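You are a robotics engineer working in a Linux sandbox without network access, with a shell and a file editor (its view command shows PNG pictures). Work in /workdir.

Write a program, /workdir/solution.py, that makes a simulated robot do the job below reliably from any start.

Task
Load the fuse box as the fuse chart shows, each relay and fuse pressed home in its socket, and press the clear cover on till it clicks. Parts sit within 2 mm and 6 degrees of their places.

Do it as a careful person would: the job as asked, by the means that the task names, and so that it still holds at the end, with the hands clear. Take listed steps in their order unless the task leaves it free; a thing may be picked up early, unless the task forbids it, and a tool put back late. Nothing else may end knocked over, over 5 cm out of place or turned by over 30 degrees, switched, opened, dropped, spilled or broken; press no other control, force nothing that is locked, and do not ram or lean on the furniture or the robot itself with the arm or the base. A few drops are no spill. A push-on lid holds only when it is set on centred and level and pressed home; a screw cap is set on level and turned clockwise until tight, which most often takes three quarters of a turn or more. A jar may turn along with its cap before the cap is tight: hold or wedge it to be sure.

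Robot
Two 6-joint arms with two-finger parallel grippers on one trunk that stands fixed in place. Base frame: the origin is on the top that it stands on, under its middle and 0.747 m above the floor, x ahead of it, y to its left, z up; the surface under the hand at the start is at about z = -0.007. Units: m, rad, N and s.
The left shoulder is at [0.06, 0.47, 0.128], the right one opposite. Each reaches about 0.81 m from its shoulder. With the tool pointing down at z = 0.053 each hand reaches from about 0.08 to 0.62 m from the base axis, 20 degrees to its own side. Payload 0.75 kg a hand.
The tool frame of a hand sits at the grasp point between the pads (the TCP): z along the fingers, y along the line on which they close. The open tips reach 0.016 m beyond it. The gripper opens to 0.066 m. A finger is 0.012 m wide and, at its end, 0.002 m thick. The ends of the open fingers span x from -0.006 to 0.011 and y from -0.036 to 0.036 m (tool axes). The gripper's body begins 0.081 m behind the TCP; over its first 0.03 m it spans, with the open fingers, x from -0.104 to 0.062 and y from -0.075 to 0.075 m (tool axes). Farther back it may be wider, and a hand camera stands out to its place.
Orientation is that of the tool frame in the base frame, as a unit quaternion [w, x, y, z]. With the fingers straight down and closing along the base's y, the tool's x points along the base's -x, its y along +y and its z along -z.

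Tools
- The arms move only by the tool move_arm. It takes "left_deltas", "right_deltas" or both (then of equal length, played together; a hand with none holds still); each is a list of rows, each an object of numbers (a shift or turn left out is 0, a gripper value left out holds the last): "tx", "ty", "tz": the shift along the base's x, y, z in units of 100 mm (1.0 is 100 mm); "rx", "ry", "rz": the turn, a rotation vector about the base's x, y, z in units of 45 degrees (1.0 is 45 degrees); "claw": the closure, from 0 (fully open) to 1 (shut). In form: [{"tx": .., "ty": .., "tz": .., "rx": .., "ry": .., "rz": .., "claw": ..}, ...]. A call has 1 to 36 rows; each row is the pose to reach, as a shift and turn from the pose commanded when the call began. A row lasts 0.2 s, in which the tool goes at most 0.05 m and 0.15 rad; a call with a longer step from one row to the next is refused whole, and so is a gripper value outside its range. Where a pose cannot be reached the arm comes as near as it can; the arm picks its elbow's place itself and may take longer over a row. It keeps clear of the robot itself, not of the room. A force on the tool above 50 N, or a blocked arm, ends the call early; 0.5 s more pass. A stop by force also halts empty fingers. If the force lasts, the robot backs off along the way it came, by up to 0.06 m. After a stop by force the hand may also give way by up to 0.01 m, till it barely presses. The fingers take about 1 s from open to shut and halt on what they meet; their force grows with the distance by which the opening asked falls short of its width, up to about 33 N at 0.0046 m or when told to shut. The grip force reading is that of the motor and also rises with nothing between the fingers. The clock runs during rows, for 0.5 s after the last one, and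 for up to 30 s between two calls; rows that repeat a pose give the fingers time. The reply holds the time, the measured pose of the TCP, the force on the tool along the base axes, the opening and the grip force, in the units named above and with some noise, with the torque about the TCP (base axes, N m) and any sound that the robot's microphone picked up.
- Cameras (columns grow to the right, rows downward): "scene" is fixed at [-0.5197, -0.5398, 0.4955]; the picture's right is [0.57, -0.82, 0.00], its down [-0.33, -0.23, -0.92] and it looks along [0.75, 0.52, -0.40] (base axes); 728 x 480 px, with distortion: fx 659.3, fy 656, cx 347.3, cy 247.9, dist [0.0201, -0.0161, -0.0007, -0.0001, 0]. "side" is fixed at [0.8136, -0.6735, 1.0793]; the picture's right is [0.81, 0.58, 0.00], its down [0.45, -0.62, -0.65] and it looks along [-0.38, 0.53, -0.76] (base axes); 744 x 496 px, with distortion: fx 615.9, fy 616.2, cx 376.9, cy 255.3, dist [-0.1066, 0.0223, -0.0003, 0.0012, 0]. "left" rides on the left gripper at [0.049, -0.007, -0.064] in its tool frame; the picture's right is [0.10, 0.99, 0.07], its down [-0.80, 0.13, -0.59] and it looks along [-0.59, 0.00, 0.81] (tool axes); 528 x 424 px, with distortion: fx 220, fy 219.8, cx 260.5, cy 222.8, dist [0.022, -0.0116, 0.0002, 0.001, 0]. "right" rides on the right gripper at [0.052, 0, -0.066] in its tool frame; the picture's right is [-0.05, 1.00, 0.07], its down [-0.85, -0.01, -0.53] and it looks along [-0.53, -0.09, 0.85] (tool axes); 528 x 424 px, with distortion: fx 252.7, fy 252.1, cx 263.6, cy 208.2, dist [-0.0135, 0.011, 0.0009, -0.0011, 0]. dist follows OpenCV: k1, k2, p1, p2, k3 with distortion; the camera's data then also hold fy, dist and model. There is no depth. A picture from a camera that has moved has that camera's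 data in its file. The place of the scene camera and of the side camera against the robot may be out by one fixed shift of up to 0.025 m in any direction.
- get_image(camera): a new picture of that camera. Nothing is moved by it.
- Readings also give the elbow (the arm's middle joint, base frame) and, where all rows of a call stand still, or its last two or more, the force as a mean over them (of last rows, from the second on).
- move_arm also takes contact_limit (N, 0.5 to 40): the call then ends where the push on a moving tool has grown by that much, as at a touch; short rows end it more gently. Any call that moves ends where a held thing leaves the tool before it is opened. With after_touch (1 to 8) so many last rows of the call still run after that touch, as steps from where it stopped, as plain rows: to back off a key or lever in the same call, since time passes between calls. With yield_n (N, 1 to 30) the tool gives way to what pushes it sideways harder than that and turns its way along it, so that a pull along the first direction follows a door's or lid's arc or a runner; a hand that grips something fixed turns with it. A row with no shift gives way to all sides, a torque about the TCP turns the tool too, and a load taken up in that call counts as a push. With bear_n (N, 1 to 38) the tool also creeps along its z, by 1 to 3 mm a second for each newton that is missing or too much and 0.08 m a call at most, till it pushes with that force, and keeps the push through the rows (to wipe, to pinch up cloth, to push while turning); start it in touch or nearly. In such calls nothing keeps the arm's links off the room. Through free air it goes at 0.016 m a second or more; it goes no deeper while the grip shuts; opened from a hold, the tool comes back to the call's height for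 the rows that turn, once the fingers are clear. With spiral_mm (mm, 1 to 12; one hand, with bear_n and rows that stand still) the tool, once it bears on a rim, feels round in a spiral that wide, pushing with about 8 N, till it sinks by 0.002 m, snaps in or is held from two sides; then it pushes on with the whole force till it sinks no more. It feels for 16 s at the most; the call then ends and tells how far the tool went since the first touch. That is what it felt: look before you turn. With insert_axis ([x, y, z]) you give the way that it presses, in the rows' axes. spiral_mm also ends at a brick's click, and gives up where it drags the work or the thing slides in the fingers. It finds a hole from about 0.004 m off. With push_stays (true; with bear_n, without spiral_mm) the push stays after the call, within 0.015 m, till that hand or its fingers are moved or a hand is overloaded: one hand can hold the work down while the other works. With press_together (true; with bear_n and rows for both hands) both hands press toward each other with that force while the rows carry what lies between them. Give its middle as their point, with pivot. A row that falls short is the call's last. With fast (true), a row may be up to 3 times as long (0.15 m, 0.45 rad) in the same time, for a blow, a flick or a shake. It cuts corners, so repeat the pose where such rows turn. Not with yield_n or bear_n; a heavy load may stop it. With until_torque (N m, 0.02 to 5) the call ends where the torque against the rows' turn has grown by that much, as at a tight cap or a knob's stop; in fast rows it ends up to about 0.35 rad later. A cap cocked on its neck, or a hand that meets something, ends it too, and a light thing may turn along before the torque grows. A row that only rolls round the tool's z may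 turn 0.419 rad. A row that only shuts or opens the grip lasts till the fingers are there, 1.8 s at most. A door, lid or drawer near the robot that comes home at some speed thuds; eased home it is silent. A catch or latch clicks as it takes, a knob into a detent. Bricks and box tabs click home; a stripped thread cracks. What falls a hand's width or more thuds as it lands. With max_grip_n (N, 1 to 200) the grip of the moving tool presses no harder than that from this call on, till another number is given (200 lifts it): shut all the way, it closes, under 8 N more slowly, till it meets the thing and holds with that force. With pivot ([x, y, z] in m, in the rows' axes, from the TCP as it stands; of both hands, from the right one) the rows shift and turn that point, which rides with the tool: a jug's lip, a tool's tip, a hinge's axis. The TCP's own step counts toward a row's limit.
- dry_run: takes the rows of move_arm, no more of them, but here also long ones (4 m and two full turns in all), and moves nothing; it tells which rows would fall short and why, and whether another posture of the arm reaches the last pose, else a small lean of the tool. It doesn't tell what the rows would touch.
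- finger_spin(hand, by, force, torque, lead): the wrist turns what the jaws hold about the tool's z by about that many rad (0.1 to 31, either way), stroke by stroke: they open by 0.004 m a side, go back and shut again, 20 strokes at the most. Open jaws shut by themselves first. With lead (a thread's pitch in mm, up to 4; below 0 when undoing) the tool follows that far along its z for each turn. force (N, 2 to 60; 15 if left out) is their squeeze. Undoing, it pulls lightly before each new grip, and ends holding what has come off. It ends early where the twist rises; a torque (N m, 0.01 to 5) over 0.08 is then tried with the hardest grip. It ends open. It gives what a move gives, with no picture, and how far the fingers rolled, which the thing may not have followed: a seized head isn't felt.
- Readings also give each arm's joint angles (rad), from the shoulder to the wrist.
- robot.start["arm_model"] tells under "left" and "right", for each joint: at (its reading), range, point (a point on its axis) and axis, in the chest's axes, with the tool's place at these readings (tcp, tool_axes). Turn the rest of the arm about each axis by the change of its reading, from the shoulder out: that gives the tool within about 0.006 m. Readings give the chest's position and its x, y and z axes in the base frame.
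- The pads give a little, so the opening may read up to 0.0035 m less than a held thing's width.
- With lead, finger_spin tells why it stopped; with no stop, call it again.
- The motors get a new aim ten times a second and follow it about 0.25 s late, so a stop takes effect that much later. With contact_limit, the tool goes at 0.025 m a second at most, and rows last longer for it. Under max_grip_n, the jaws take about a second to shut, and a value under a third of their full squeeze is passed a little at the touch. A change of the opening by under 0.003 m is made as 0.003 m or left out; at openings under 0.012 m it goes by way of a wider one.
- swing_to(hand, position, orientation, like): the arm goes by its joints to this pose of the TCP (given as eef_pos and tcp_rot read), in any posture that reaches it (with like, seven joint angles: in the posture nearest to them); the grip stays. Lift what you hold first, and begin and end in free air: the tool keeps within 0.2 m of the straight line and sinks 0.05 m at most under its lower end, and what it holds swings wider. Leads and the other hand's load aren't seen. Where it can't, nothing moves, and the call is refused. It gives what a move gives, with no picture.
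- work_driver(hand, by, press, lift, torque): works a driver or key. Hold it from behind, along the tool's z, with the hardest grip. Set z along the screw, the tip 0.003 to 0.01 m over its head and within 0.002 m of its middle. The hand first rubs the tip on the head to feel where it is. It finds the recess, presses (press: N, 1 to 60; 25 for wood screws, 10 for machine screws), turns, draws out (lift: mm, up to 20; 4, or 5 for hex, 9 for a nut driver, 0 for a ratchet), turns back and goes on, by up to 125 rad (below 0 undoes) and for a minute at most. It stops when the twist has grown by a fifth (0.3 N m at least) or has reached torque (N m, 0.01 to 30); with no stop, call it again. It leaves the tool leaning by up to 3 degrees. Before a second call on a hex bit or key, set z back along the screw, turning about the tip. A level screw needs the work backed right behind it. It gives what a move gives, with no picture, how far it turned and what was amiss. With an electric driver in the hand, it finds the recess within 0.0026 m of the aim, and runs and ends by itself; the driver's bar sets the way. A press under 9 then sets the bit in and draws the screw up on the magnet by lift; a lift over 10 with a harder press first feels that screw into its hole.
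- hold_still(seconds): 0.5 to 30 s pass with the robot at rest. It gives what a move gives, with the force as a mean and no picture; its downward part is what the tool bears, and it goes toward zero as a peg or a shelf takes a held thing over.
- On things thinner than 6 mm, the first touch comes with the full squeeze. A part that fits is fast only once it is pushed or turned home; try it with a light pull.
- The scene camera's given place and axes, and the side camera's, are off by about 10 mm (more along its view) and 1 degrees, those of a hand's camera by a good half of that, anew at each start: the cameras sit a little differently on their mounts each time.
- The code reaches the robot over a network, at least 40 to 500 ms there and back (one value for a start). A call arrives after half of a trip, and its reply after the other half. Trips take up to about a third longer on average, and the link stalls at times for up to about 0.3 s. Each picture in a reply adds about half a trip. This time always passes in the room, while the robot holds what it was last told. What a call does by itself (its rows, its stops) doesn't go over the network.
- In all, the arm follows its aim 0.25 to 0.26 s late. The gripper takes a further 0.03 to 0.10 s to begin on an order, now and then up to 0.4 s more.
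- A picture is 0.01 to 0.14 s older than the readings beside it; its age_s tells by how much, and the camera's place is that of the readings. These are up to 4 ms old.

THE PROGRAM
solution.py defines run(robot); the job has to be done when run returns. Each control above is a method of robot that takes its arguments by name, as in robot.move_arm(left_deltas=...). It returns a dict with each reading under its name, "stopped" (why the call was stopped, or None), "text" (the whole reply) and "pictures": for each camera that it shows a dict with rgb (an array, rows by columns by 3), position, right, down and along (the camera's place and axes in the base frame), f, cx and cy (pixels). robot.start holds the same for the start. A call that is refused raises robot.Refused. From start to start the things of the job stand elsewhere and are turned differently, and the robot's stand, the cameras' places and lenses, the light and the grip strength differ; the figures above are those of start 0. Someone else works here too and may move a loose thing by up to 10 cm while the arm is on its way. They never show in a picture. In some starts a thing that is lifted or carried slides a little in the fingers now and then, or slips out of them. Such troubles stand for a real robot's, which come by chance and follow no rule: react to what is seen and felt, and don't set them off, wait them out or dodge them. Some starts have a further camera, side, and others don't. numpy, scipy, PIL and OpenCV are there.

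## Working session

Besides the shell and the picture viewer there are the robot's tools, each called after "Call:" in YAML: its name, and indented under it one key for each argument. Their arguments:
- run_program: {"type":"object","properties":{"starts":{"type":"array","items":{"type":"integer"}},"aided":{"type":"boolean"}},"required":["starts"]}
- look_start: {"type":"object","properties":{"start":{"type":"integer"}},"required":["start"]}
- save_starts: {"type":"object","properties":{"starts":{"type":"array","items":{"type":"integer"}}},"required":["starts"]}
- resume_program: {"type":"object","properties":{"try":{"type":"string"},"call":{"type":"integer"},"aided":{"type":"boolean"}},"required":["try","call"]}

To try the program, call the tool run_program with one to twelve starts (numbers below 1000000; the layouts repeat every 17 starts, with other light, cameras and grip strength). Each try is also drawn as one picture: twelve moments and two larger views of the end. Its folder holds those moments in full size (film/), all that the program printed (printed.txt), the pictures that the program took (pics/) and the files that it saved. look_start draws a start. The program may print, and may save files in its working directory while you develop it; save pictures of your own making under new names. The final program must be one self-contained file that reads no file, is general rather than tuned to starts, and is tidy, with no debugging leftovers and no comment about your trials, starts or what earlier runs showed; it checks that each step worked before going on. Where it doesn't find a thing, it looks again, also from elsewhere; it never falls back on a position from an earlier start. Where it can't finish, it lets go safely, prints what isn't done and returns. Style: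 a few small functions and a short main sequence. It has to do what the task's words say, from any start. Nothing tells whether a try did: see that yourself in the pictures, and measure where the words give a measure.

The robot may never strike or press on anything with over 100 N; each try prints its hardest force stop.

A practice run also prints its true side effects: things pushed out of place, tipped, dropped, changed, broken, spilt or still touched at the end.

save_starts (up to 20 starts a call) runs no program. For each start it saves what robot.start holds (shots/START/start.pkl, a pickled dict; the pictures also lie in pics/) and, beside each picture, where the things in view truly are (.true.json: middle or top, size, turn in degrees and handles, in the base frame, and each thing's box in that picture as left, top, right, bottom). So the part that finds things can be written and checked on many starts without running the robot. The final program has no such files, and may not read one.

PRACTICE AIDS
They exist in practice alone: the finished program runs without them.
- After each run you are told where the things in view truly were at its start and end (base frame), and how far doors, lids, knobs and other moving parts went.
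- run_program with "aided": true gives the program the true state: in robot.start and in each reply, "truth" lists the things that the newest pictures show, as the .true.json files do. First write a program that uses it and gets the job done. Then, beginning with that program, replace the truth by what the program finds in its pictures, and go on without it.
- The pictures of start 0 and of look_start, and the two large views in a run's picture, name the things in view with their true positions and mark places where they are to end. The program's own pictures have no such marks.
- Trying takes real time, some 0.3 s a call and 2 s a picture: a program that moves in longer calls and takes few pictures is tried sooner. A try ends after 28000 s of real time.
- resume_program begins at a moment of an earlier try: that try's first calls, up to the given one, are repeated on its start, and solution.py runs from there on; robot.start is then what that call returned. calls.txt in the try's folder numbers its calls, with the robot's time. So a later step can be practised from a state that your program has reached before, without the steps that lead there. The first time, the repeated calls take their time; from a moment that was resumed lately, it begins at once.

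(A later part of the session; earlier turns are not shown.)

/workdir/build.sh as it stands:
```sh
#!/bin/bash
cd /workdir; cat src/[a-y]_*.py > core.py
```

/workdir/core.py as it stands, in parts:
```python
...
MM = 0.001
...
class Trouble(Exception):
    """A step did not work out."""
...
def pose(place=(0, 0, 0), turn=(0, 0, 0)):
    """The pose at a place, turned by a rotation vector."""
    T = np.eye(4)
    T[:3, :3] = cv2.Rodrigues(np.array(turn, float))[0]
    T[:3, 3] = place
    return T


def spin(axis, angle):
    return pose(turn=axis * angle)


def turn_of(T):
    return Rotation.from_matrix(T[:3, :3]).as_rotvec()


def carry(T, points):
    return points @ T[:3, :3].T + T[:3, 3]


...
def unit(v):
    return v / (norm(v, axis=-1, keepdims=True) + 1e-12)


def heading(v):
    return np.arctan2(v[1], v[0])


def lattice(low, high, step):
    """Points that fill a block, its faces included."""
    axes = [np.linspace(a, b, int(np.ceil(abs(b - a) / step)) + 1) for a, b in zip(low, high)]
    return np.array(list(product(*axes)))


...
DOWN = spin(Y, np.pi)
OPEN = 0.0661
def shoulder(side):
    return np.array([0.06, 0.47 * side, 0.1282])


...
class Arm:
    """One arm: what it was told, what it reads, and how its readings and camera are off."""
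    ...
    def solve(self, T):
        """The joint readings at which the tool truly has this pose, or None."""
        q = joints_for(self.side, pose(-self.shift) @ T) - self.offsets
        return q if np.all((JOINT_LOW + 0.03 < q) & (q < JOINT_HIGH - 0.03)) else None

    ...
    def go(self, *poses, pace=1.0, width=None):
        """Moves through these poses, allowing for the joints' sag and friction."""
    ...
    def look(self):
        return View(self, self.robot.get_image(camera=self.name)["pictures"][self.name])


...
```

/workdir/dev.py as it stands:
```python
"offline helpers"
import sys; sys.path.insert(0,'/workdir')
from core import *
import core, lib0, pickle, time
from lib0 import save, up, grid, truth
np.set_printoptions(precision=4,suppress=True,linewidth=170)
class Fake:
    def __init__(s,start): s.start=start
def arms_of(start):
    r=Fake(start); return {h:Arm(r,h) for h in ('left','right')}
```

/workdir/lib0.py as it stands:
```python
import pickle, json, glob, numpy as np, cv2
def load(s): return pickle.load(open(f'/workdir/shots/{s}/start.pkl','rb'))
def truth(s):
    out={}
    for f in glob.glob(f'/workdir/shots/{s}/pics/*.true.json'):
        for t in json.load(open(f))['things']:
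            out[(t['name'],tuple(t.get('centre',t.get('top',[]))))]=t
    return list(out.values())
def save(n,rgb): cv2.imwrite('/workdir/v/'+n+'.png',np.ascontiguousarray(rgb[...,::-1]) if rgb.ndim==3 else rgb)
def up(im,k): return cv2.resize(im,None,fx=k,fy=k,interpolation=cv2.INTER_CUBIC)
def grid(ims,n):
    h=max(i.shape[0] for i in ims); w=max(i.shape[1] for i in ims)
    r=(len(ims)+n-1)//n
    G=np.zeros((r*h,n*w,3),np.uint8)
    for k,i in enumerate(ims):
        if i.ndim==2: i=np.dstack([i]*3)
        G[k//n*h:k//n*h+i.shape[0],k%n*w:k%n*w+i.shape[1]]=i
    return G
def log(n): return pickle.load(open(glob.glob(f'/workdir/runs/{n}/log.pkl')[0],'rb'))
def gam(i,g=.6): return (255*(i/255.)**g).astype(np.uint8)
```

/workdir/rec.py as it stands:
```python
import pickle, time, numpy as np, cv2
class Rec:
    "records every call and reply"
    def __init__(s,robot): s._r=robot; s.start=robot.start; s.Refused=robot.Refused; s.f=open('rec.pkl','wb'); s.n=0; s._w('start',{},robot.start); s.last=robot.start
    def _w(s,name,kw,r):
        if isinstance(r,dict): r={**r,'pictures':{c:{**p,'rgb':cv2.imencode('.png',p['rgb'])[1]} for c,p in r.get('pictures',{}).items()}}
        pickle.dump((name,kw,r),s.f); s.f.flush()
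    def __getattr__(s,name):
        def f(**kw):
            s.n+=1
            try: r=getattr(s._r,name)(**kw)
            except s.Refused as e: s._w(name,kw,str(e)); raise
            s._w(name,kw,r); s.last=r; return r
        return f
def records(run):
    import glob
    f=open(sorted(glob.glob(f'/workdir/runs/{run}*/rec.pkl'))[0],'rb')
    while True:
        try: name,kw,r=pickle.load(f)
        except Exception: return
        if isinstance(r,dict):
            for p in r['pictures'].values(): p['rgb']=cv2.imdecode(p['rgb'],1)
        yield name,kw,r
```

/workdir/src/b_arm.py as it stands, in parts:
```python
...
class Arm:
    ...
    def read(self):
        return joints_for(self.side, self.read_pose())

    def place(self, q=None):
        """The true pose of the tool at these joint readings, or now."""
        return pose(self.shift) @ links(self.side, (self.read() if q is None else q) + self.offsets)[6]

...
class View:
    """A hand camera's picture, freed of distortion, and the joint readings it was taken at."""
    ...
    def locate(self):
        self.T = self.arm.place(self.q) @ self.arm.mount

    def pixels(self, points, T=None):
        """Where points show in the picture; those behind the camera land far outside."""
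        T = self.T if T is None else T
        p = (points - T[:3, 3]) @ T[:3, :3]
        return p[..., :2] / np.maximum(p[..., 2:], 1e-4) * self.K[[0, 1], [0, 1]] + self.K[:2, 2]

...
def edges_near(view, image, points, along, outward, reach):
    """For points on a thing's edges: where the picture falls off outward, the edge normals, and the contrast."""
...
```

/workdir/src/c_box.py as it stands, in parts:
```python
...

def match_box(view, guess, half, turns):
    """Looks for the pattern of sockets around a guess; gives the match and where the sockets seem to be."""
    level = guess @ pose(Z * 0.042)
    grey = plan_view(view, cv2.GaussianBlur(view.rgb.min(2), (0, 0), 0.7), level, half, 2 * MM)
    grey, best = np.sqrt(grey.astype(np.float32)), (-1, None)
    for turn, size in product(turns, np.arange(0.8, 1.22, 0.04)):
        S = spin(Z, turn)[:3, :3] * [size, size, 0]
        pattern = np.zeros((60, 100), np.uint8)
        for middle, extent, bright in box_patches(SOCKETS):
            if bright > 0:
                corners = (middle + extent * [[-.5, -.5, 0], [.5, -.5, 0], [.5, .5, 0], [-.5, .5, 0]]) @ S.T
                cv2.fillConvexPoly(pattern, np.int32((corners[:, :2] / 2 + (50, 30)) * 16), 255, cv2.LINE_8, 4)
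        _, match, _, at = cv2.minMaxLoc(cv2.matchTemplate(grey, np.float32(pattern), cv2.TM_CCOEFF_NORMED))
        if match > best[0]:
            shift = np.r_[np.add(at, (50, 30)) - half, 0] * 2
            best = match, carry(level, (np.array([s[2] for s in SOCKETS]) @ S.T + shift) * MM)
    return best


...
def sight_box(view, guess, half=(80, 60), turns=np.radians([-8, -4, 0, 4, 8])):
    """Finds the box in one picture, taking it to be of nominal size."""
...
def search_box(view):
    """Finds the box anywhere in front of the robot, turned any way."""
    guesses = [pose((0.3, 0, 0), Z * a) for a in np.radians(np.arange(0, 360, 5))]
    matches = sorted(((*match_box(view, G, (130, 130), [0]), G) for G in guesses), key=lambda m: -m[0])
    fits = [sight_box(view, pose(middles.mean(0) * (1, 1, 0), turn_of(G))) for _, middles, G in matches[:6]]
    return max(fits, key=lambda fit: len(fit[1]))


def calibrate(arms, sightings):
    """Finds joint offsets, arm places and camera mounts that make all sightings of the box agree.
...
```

View /workdir/v/a.png

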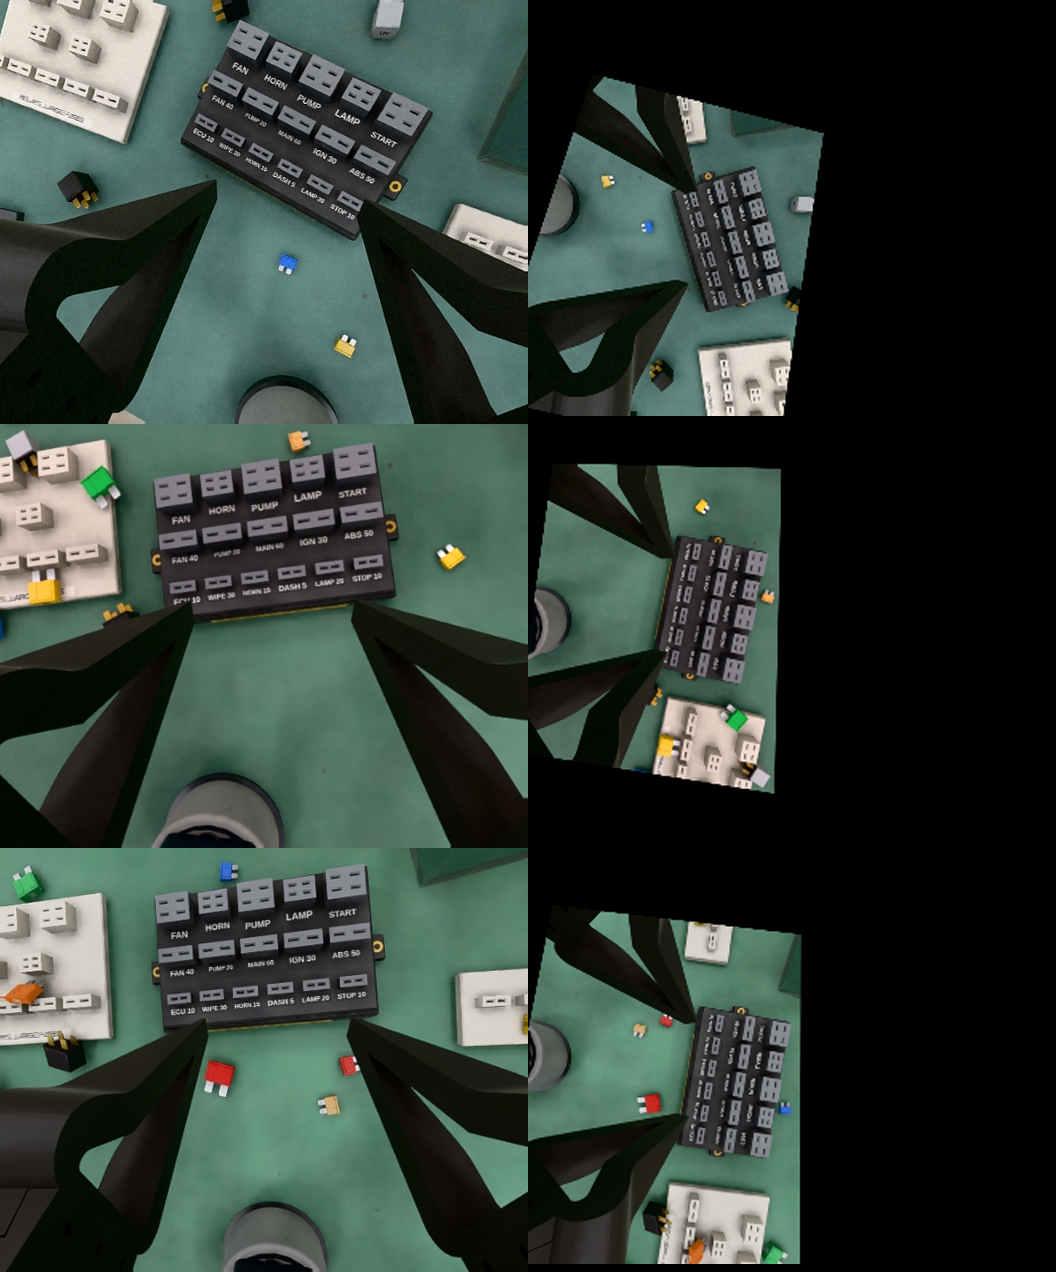

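```bash
cd /workdir && python - <<'E'
import re
s=open('src/c_box.py').read()
s=s.replace("""    grey, best = np.sqrt(grey.astype(np.float32)), (-1, None)
""","""    grey, best = detail(np.sqrt(grey + np.indices(grey.shape)[0] % 2)), (-1, None)
""")
s=s.replace("cv2.matchTemplate(grey, np.float32(pattern), cv2","cv2.matchTemplate(grey, detail(pattern), cv2")
s=s.replace('''def match_box(''','''def detail(image):
    return np.float32(image) - cv2.GaussianBlur(np.float32(image), (0, 0), 5)


def match_box(''')
open('src/c_box.py','w').write(s)
E
./build.sh
cat > t.py <<'E'
from dev import *
for n,st in (('003_start0',0),('003_start1',1),('004_start7',7)):
    A=arms_of(lib0.load(st)); V=[]
    for l in lib0.log(n):
        if l['tag']=='box' and l['q'][4]>0: A[l['h']].reply=l['r']; V.append(View(A[l['h']],l['pic']))
    print([round(match_box(V[0],pose((.3,0,0),Z*np.radians(a)),(130,130),[0])[0],2) for a in range(-180,180,10)])
    t=time.time(); B,pts=search_box(V[0]); print(time.time()-t,B[:3,3],np.degrees(turn_of(B)),len(pts))
    B=pose(B[:3,3]*(1,1,0),Z*heading(B[:,0])); S=[]
    for v in V:
        T,pts=sight_box(v,B); print(len(pts),end=' ')
        if len(pts)>200: S.append((v,T,inv(v.T)@T,pts))
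    print(time.time()-t)
    B,s=calibrate(list(A.values()),S); print(time.time()-t,B[:3,3],np.degrees(turn_of(B)),s*.248,truth(st)[0])
    for a in A.values(): print(np.degrees(a.offsets),a.shift*1e3,a.mount[:3,3]*1e3)
E
OMP_NUM_THREADS=1 python t.py
```

```text
[0.19, 0.23, 0.2, 0.28, 0.13, 0.16, 0.18, 0.32, 0.25, 0.17, 0.3, 0.3, 0.14, 0.13, 0.13, 0.16, 0.21, 0.34, 0.19, 0.23, 0.21, 0.28, 0.14, 0.18, 0.16, 0.24, 0.24, 0.2, 0.31, 0.29, 0.16, 0.13, 0.15, 0.15, 0.19, 0.32]
2.182898759841919 [ 0.3138  0.0416 -0.0353] [  -0.7878   -2.9016 -106.4378] 589
592 499 567 609 487 519 468 587 520 606 616 571 611 574 484 579 423 513 547 517 454 405 468 561 338 4.431958198547363
calibration rms 0.2302836650146354 25
5.331128358840942 [ 0.3079  0.048  -0.0071] [  -0.       -0.     -108.9048] 0.22880353099248962 {'name': 'fuse box', 'centre': [0.303, 0.045, 0.013], 'size': [0.23, 0.13, 0.04], 'yaw': -110.0, 'tilt': 0, 'foot_top_z': [-0.007, 0.033], 'box': [171, 53, 330, 195]}
[ 0.7838 -0.158  -0.0518 -0.4145  0.121   0.    ] [ 0.1838  0.3491 -0.1311] [ 53.3081  -6.7729 -71.4191]
[ 1.0136  0.0365 -0.1587 -0.859  -3.2073  0.    ] [-0.1837 -0.3492  0.1309] [ 44.1091 -10.8147 -64.0312]
[0.32, 0.34, 0.17, 0.17, 0.12, 0.14, 0.14, 0.14, 0.16, 0.31, 0.55, 0.2, 0.17, 0.2, 0.15, 0.14, 0.14, 0.19, 0.34, 0.35, 0.18, 0.18, 0.13, 0.15, 0.15, 0.15, 0.15, 0.32, 0.31, 0.19, 0.16, 0.18, 0.14, 0.14, 0.16, 0.22]
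2.070122241973877 [ 0.2849 -0.0249 -0.026 ] [  0.2971  -1.1755 -78.6066] 620
615 453 548 602 551 579 601 559 624 539 517 586 419 546 455 515 588 498 614 482 580 512 582 595 481 532 4.400876760482788
calibration rms 0.5748523462353964 26
5.418745279312134 [ 0.2668 -0.033  -0.0046] [  0.       0.     -81.5582] 0.23454813614230385 {'name': 'fuse box', 'centre': [0.269, -0.03, 0.017], 'size': [0.232, 0.131, 0.041], 'yaw': -81.0, 'tilt': 0, 'foot_top_z': [-0.003, 0.038], 'box': [-5, -10, 214, 145]}
[-0.5633 -0.0047 -0.0635 -0.4972 -1.2624  0.    ] [-0.0798  0.8178 -0.5879] [ 49.8272  -3.8692 -76.2291]
[-0.2002  0.16    0.3191 -0.803   0.8728  0.    ] [ 0.0799 -0.8177  0.5878] [ 52.1782  13.4823 -76.2279]
[0.22, 0.3, 0.18, 0.25, 0.17, 0.13, 0.16, 0.17, 0.16, 0.4, 0.56, 0.2, 0.18, 0.13, 0.12, 0.13, 0.14, 0.31, 0.22, 0.28, 0.16, 0.22, 0.14, 0.15, 0.16, 0.15, 0.18, 0.41, 0.32, 0.19, 0.16, 0.16, 0.13, 0.13, 0.14, 0.3]
2.050931453704834 [ 0.3099  0.0365 -0.0197] [ -1.72     1.1106 -80.5944] 607
602 529 539 581 516 549 535 559 594 535 585 516 549 541 531 554 481 3.5624442100524902
calibration rms 0.2456855868484092 17
4.180202007293701 [ 0.3052  0.0215 -0.0003] [  0.       0.     -84.3899] 0.24220837782162644 {'name': 'fuse box', 'centre': [0.307, 0.024, 0.021], 'size': [0.242, 0.137, 0.043], 'yaw': -84.0, 'tilt': 0, 'foot_top_z': [0.0, 0.042], 'box': [77, -23, 282, 137]}
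[-1.423   0.1245  0.0177  1.3829 -1.733   0.    ] [-0.2002  0.9127  0.5813] [ 57.295   -8.1648 -74.6776]
[-0.5549 -0.353   0.0884  0.5807  1.4157  0.    ] [ 0.2003 -0.9125 -0.5815] [ 46.7012   4.531  -67.1835]
```

```bash
cd /workdir && cat >> src/c_box.py <<'E'
def finger_point(side, width, up, across, out):
    """A point of a finger: up from its tip, and from 0 to 1 across its pad and out from it."""
    x = -1.5 * MM - 0.18 * up + across * (10 * MM + 0.45 * up)
    return np.array([x, side * (width / 2 + out * (MM + 0.3 * up)), 15.5 * MM - up])


def calibrate_roll(arm, views):
    """Finds the last joint's offset from where the open fingers show in the pictures."""
    view, mean = views[0], np.mean([v.rgb.mean(2) for v in views], 0, dtype=np.float32)
    places = [(side, OPEN, up, k, k) for side in (-1, 1) for k in (0, 1) for up in np.arange(2, 26) * MM]
    points = np.array([finger_point(*p) for p in places])
    along = unit(np.array([finger_point(s, w, 0, a, o) for s, w, _, a, o in places]) - points)
    outward = unit(points - np.array([finger_point(s, w, up, 0.5, 0.5) for s, w, up, _, _ in places]))
    tool, x = arm.place(view.q), np.zeros(4)
    for reach in (12, 6, 3):
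        T = tool @ pose(x[:3] * MM, Z * x[3])
        uv, normal, _ = edges_near(view, -mean, carry(T, points), along @ T[:3, :3].T, outward @ T[:3, :3].T, reach)
        x = least_squares(lambda x: np.r_[((view.pixels(carry(tool @ pose(x[:3] * MM, Z * x[3]), points)) - uv)
                                           * normal).sum(1), x[:3]], x, loss="soft_l1").x
    print('roll', x[:3], np.degrees(x[3]))  # DEV
    arm.offsets[5] += x[3]
    arm.mount = spin(Z, -x[3]) @ arm.mount


E
./build.sh
cat > t.py <<'E'
from dev import *
ims=[]
for n,st in (('003_start0',0),('003_start1',1),('003_start7',7),('004_start7',7)):
    A=arms_of(lib0.load(st)); V=[]
    for l in lib0.log(n):
        if l['tag']=='box' and l['q'][4]>0: A[l['h']].reply=l['r']; V.append(View(A[l['h']],l['pic']))
    B,pts=search_box(V[0])
    B=pose(B[:3,3]*(1,1,0),Z*heading(B[:,0])); S=[]
    for v in V:
        T,pts=sight_box(v,B)
        if len(pts)>200: S.append((v,T,inv(v.T)@T,pts))
    B,s=calibrate(list(A.values()),S)
    for a in A.values():
        W=[v for v in V if v.arm is a]; calibrate_roll(a,W); v=W[0]; v.locate()
        im=up(lib0.gam(np.mean([w.rgb for w in W],0))[130:270,130:400],3.5)
        for sd in(-1,1):
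            for k in((0,0),(1,1),(1,0)):
                for u in np.arange(0,40,3)*MM:
                    p=(v.pixels(carry(a.place(v.q),finger_point(sd,OPEN,u,*k)))-(130,130)+.5)*3.5-.5; cv2.circle(im,tuple(np.int32(p.round())),1,(255,0,0),-1)
        ims.append(im)
save('a',grid(ims,2))
E
OMP_NUM_THREADS=1 python t.py
```

```text
calibration rms 0.2302836650146354 25
roll [-0.0373 -0.2555  0.7873] 4.228185714084779
roll [-0.3466  0.1633  0.7241] -2.2789698533221587
calibration rms 0.5748523462353964 26
roll [ 0.4229 -0.0441 -1.9186] 2.3786132731608363
roll [ 0.1244 -0.0892 -1.6886] 3.3234255154596775
calibration rms 0.2853709611147786 21
roll [ 0.0432 -0.0473 -0.0013] 2.4353981331200965
roll [ 0.3921  0.1819 -0.2715] -2.233521634436937
calibration rms 0.2456855868484092 17
roll [ 0.1177 -0.2378 -0.3972] 2.1173132318445647
roll [ 0.0516  0.3375 -0.5102] -2.4230990590028103
```

View /workdir/v/a.png

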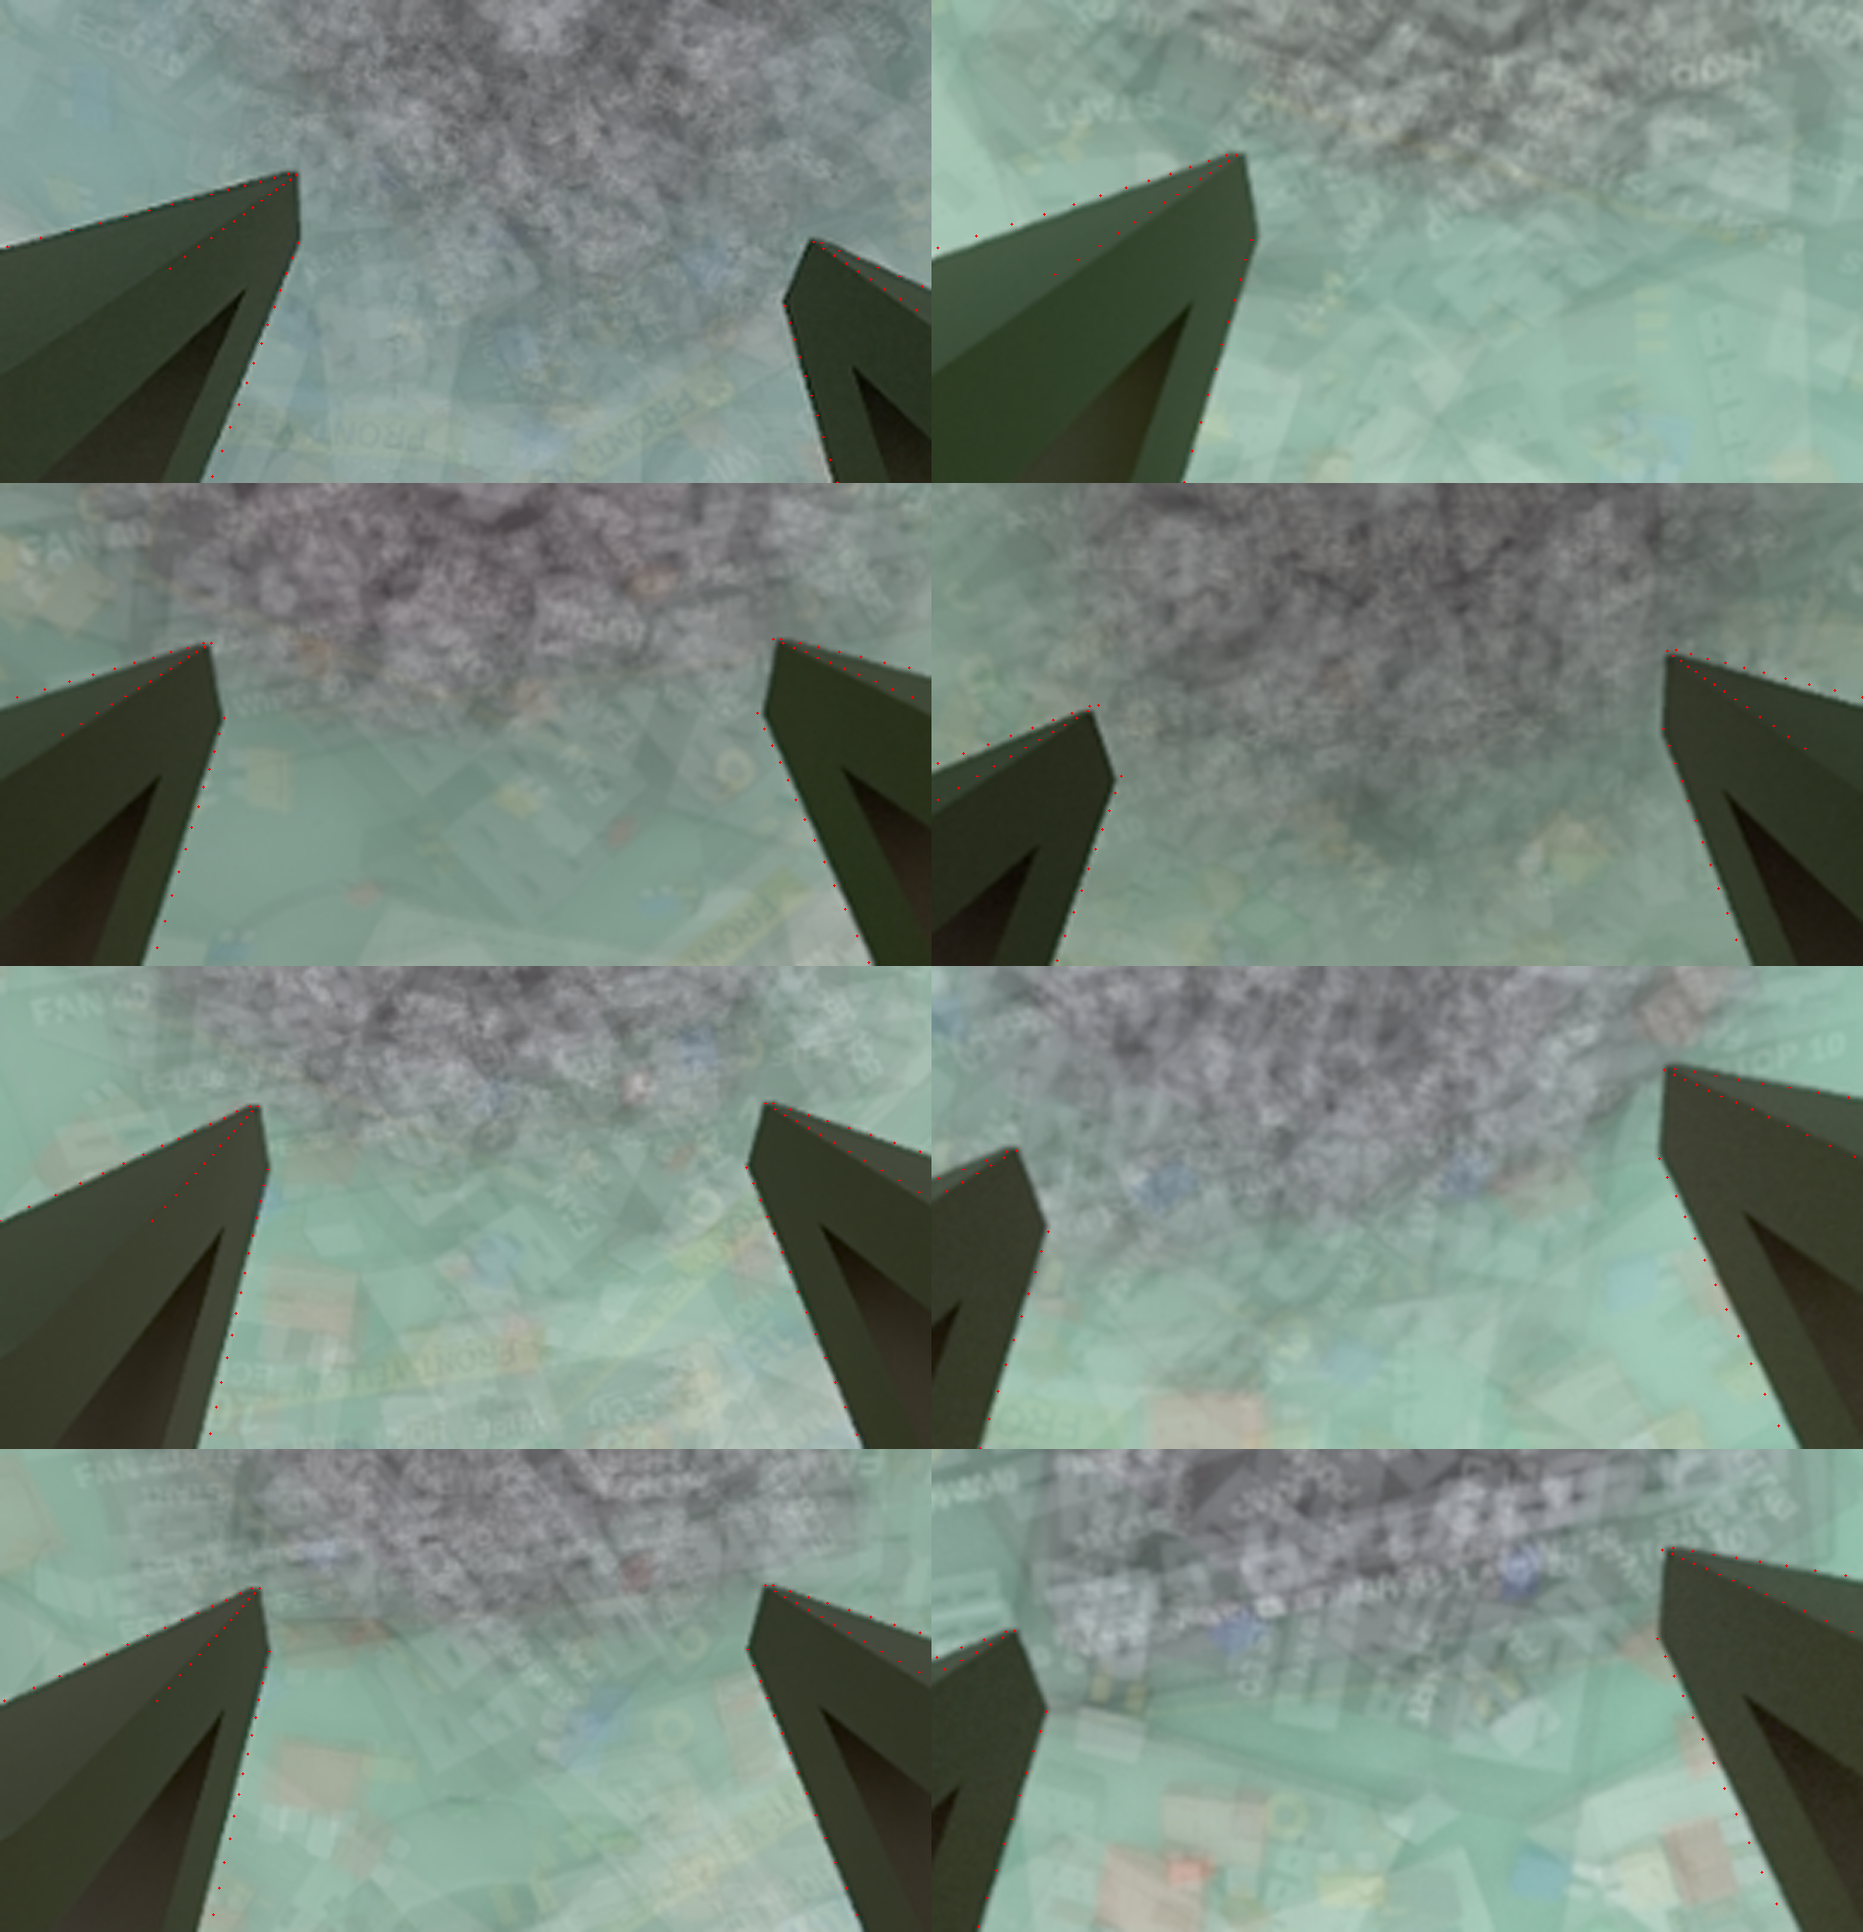

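```bash
cd /workdir && cat > src/d_room.py <<'E'
# ---------------------------------------------------------------- keeping clear

CELL, CORNER, CELLS = 2 * MM, np.array([-0.2, -0.7]), (550, 700)
GRID = CORNER + np.moveaxis(np.indices(CELLS), 0, 2) * CELL
HAND_POINTS = np.vstack([lattice(*block, 14) for block in (
    ((-25, -75, -100), (25, 75, -75)), ((42, -16, -92), (62, 16, -72)),
    ((-108, -22, -130), (-25, 22, -100)), ((-35, -35, -235), (35, 35, -100)))]) * MM


def cell_of(points):
    index = np.clip(np.rint((points[..., :2] - CORNER) / CELL).astype(int), 0, np.subtract(CELLS, 1))
    return index[..., 0], index[..., 1]


def finger_points(width):
    places = product((-1, 1), [width], np.array([0, 3, 6, 10, 15, 22, 30, 42, 56, 72]) * MM, np.linspace(0, 1, 5), (0, 1))
    return np.array([finger_point(*p) for p in places])


def viewpoint(arm, target, offset, yaw):
    """The tool pose that puts the camera at an offset from a target, with the target clear of the fingers."""
    axis = np.cross(Z, offset)
    T = pose(target + offset, unit(axis) * np.arctan2(norm(axis), offset[2])) @ spin(Z, yaw) @ DOWN @ spin(Y, 0.19)
    return T @ pose(-arm.mount[:3, 3])


E
./build.sh
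cat > solution.py <<'E'
import sys; sys.path.insert(0,'/workdir')
from core import *
from rec import Rec
def park(a): a.go(pose((0.27,0.47*a.side,0.2))@DOWN)
def run(robot):
    robot=Rec(robot); arms=[Arm(robot,h) for h in ('left','right')]
    park(arms[1]); box=None
    for a in arms:
        V=[]
        for x,y,dx,dy in ((.13,.07,0,0),(.29,.07,0,0),(.45,.07,0,0),(.45,.23,0,0),(.29,.23,0,0),(.13,.23,0,0),(.2,.38,.06,-.04),(.3,.42,0,0),(.45,.39,-.03,0)):
            t=np.array([x,y*a.side,0]); o=np.array([dx,dy*a.side,.28])
            a.go(viewpoint(a,t,o,heading(t+o-shoulder(a.side)))); V.append(a.look())
        if box is None:
            t=np.array([.3,0,0]); a.go(viewpoint(a,t,Z*.33,0)); B,pts=search_box(a.look()); print(len(pts)); box=pose(B[:3,3]*(1,1,0),Z*heading(B[:,0]))
        t=box[:3,3]+Z*.04; out=heading(t-shoulder(a.side))
        for az,el,d,yaw in ((0,0,.2,-140),(180,30,.24,-90),(90*a.side,25,.24,-50),(0,15,.22,0),(180,35,.26,0),(-90*a.side,30,.24,20),(0,0,.2,70),(180,30,.24,110),(0,0,.26,140)):
            az,el,yaw=np.radians([az,el,yaw]); T=viewpoint(a,t,carry(spin(Z,out+az)@spin(Y,el),Z*d),out+yaw)
            if a.solve(T) is None: print('skip',az,el,yaw); continue
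            a.go(T); a.look()
        park(a)
E
cat > t.py <<'E'
from dev import *
A=arms_of(lib0.load(0))
for a in A.values():
    for x,y,dx,dy in ((.13,.07,0,0),(.29,.07,0,0),(.45,.07,0,0),(.45,.23,0,0),(.29,.23,0,0),(.13,.23,0,0),(.2,.38,.06,-.04),(.3,.42,0,0),(.45,.39,-.03,0)):
        t=np.array([x,y*a.side,0]); o=np.array([dx,dy*a.side,.28]); print(a.solve(viewpoint(a,t,o,heading(t+o-shoulder(a.side)))))
    print(a.solve(viewpoint(a,np.array([.3,0,0]),Z*.33,0)),a.solve(pose((0.27,0.47*a.side,0.2))@DOWN))
    for t in (np.array([.38,-.09,.04]),np.array([.22,.09,.04])):
        out=heading(t-shoulder(a.side))
        for az,el,d,yaw in ((0,0,.2,-140),(180,30,.24,-90),(90*a.side,25,.24,-50),(0,15,.22,0),(180,35,.26,0),(-90*a.side,30,.24,20),(0,0,.2,70),(180,30,.24,110),(0,0,.26,140)):
            az,el,yaw=np.radians([az,el,yaw]); T=viewpoint(a,t,carry(spin(Z,out+az)@spin(Y,el),Z*d),out+yaw); P=carry(T,np.vstack([HAND_POINTS,finger_points(OPEN)]))
            print(a.solve(T),P[:,2].min().round(2),(P[:,0]-P[:,2]*.57).max().round(2))
    break
E
OMP_NUM_THREADS=1 python t.py
```

```text
[-1.3802  0.4377  1.0309  0.0034  1.863   0.018 ]
[-1.0334  0.7906  0.4106  0.0035  2.1304  0.0171]
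None
[-0.536   0.7482  0.4909  0.0034  2.0925  0.017 ]
[-0.7862  0.1581  1.4454  0.0039  1.7281  0.0207]
[-1.2613 -0.1148  1.7783  0.0049  1.668   0.0257]
[-0.553  -0.0491  1.7796  0.0133  1.8529  0.0239]
[-0.1793 -0.1306  1.7953  0.0049  1.6668  0.0261]
[-0.2063  0.2389  1.3093  0.0241  1.679   0.0118]
None [ 0.     -0.4921  2.1328  0.      1.501   0.    ]
None 0.15 0.28
[-1.2067  0.4163  1.2146  0.3092  1.04    1.2715] 0.16 0.23
None 0.18 0.4
None 0.16 0.39
[-1.0345  0.455   1.0285 -0.0074  1.2374  0.0181] 0.2 0.27
None 0.17 0.25
None 0.15 0.4
[-0.9004  0.2961  1.4688 -0.3513  0.8471 -1.5577] 0.15 0.3
None 0.21 0.29
[-1.3193  0.04    1.7332  0.1497  1.2449  2.2572] 0.15 0.12
[-1.4727 -0.3391  2.1469  0.4198  0.9258  1.0341] 0.16 0.07
[-0.9439  0.428   1.089  -0.259   1.8063  1.09  ] 0.18 0.23
None 0.16 0.21
[-1.1393 -0.349   2.0293 -0.0156  1.0407  0.038 ] 0.2 0.12
[-1.484   0.5301  0.9877  0.3939  1.9269 -0.6264] 0.17 0.08
[-1.0067  0.2712  1.4199 -0.1652  1.5452 -1.0441] 0.15 0.24
[-0.8547 -0.4473  2.3038 -0.4786  0.8285 -1.3089] 0.15 0.17
[-1.0564 -0.0213  1.6058 -0.1392  1.4271 -2.3166] 0.21 0.14
```

```bash
cd /workdir && cat >> src/d_room.py <<'E'
def slant(bearing, lean):
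    """The unit vector that leans from straight up toward a bearing."""
    return np.array([np.cos(bearing) * np.sin(lean), np.sin(bearing) * np.sin(lean), np.cos(lean)])


SLANTS = [Z] + [slant(*np.radians(a)) for a in product(range(0, 360, 20), (10, 20, 30, 40, 50))]


def unseen_heights():
    """What has to be reckoned with before the table has been looked over."""
    radius = norm(GRID, axis=2)
    return 0.1 + np.clip((radius - 0.56) * 1.8, 0, 0.22) + 0.4 * (radius < 0.05)


def clearance(arm, T, heights, points):
    """How far the lowest of the hand's points would be above the heights; negative if out of reach."""
    if arm.solve(T) is None:
        return -1
    points = carry(T, points)
    return (points[:, 2] - heights[cell_of(points)]).min()


def find_viewpoint(arm, heights, target, distance, way=Z, roll=0):
    """A pose to see a target from, as nearly from the wished way and with the wished wrist roll as can be."""
    points = np.vstack([HAND_POINTS, finger_points(OPEN)])
    options = sorted(product(SLANTS, (0, -0.6, 0.6, -1.2, 1.2)), key=lambda o: norm(o[0] - way) + 0.3 * abs(o[1]))
    for offset, more in options:
        T = viewpoint(arm, target, offset * distance, heading(target - shoulder(arm.side)) + roll + more)
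        if clearance(arm, T, heights, points) > 0.025:
            return T
    raise Trouble("no free place to look from")


E
./build.sh
cat > solution.py <<'E'
import sys; sys.path.insert(0,'/workdir')
from core import *
from rec import Rec
def park(a): a.go(pose((0.27,0.47*a.side,0.2))@DOWN)
H=unseen_heights()
def survey(a):
    for x,y,az,el in ((.13,.07,0,0),(.29,.07,0,0),(.47,.07,0,0),(.47,.23,0,0),(.29,.23,0,0),(.13,.23,0,0),(.2,.38,-.6,.25),(.3,.42,0,0),(.47,.39,0,0)):
        yield find_viewpoint(a,H,np.array([x,y*a.side,0]),.27,slant(az*a.side,el))
def cal(a,t):
    out=heading(t-shoulder(a.side))
    for az,el,d,yaw in ((0,0,.2,-140),(180,35,.24,-90),(90,30,.24,-50),(0,15,.22,0),(180,45,.26,0),(-90,30,.24,20),(0,0,.2,70),(180,30,.3,110),(0,0,.24,140)):
        az,el,yaw=np.radians([az,el,yaw]); yield find_viewpoint(a,H,t,d,slant(out+az,el),yaw)
def run(robot):
    robot=Rec(robot); arms=[Arm(robot,h) for h in ('left','right')]
    park(arms[1]); box=None
    for a in arms:
        V=[]
        for T in survey(a): a.go(T); V.append(a.look())
        if box is None:
            a.go(find_viewpoint(a,H,np.array([.3,0,0]),.33,Z,1)); B,pts=search_box(a.look()); print(len(pts)); box=pose(B[:3,3]*(1,1,0),Z*heading(B[:,0]))
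        for T in cal(a,box[:3,3]+Z*.04): a.go(T); a.look()
        park(a)
E
cat > t.py <<'E'
from dev import *
import solution
A=arms_of(lib0.load(0))
for a in A.values():
    for T in solution.survey(a): print(a.solve(T),T[:3,3])
    for t in (np.array([.38,-.09,.04]),):
        for T in solution.cal(a,t): print(a.solve(T),T[:3,3])
    break
E
OMP_NUM_THREADS=1 python t.py
```

```text
[-1.3802  0.4341  1.0702  0.0034  1.8273  0.0179] [0.1443 0.0363 0.1991]
[-1.0334  0.7504  0.5217  0.0033  2.0594  0.0168] [0.315  0.0432 0.1991]
[-0.6076  0.8011  0.4442 -0.2231  1.8317  0.1201] [0.4892 0.1195 0.1953]
[-0.4423  0.4816  0.9786 -0.083   1.7269  0.0844] [0.4875 0.2494 0.2007]
[-0.7862  0.1598  1.4765  0.0039  1.6953  0.0206] [0.3207 0.21   0.1991]
[-1.2613 -0.1113  1.808   0.0049  1.6348  0.0255] [0.148  0.1981 0.1991]
[-0.5721 -0.1558  1.9177  0.0212  1.7428 -0.0031] [0.2606 0.3458 0.1901]
[-0.1793 -0.127   1.825   0.0049  1.6336  0.0259] [0.3366 0.4209 0.1991]
[-0.5872  0.1258  1.6116  0.4299  1.4508 -0.4959] [0.4274 0.3249 0.1868]
[-1.1155  0.7378  0.6823  0.0846  1.4172  2.365 ] [ 0.3398 -0.0635  0.1652]
[-1.2084  0.417   1.214   0.3125  1.041   1.2689] [ 0.3104 -0.0407  0.1905]
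[-0.8366  0.5956  0.895  -0.3871  1.3118  1.1113] [ 0.3958 -0.0109  0.193 ]
[-1.1514  0.8555  0.3936  0.2082  1.607  -0.0794] [ 0.3441 -0.0658  0.1873]
[-1.036   0.3308  1.2741 -0.0054  1.0285  0.017 ] [ 0.34   -0.0044  0.2078]
[-1.2964  0.6993  0.716   0.4585  1.4714 -0.6039] [ 0.3025 -0.0666  0.1929]
[-0.9227  0.8312  0.5202 -0.2116  1.5322 -1.0808] [ 0.3915 -0.0373  0.1628]
[-0.8916  0.1713  1.4717 -0.3223  0.9645 -1.5993] [0.3408 0.0395 0.2285]
[-0.9343  0.6813  0.676  -0.2145  1.4957 -2.3353] [ 0.3732 -0.0251  0.2002]
```

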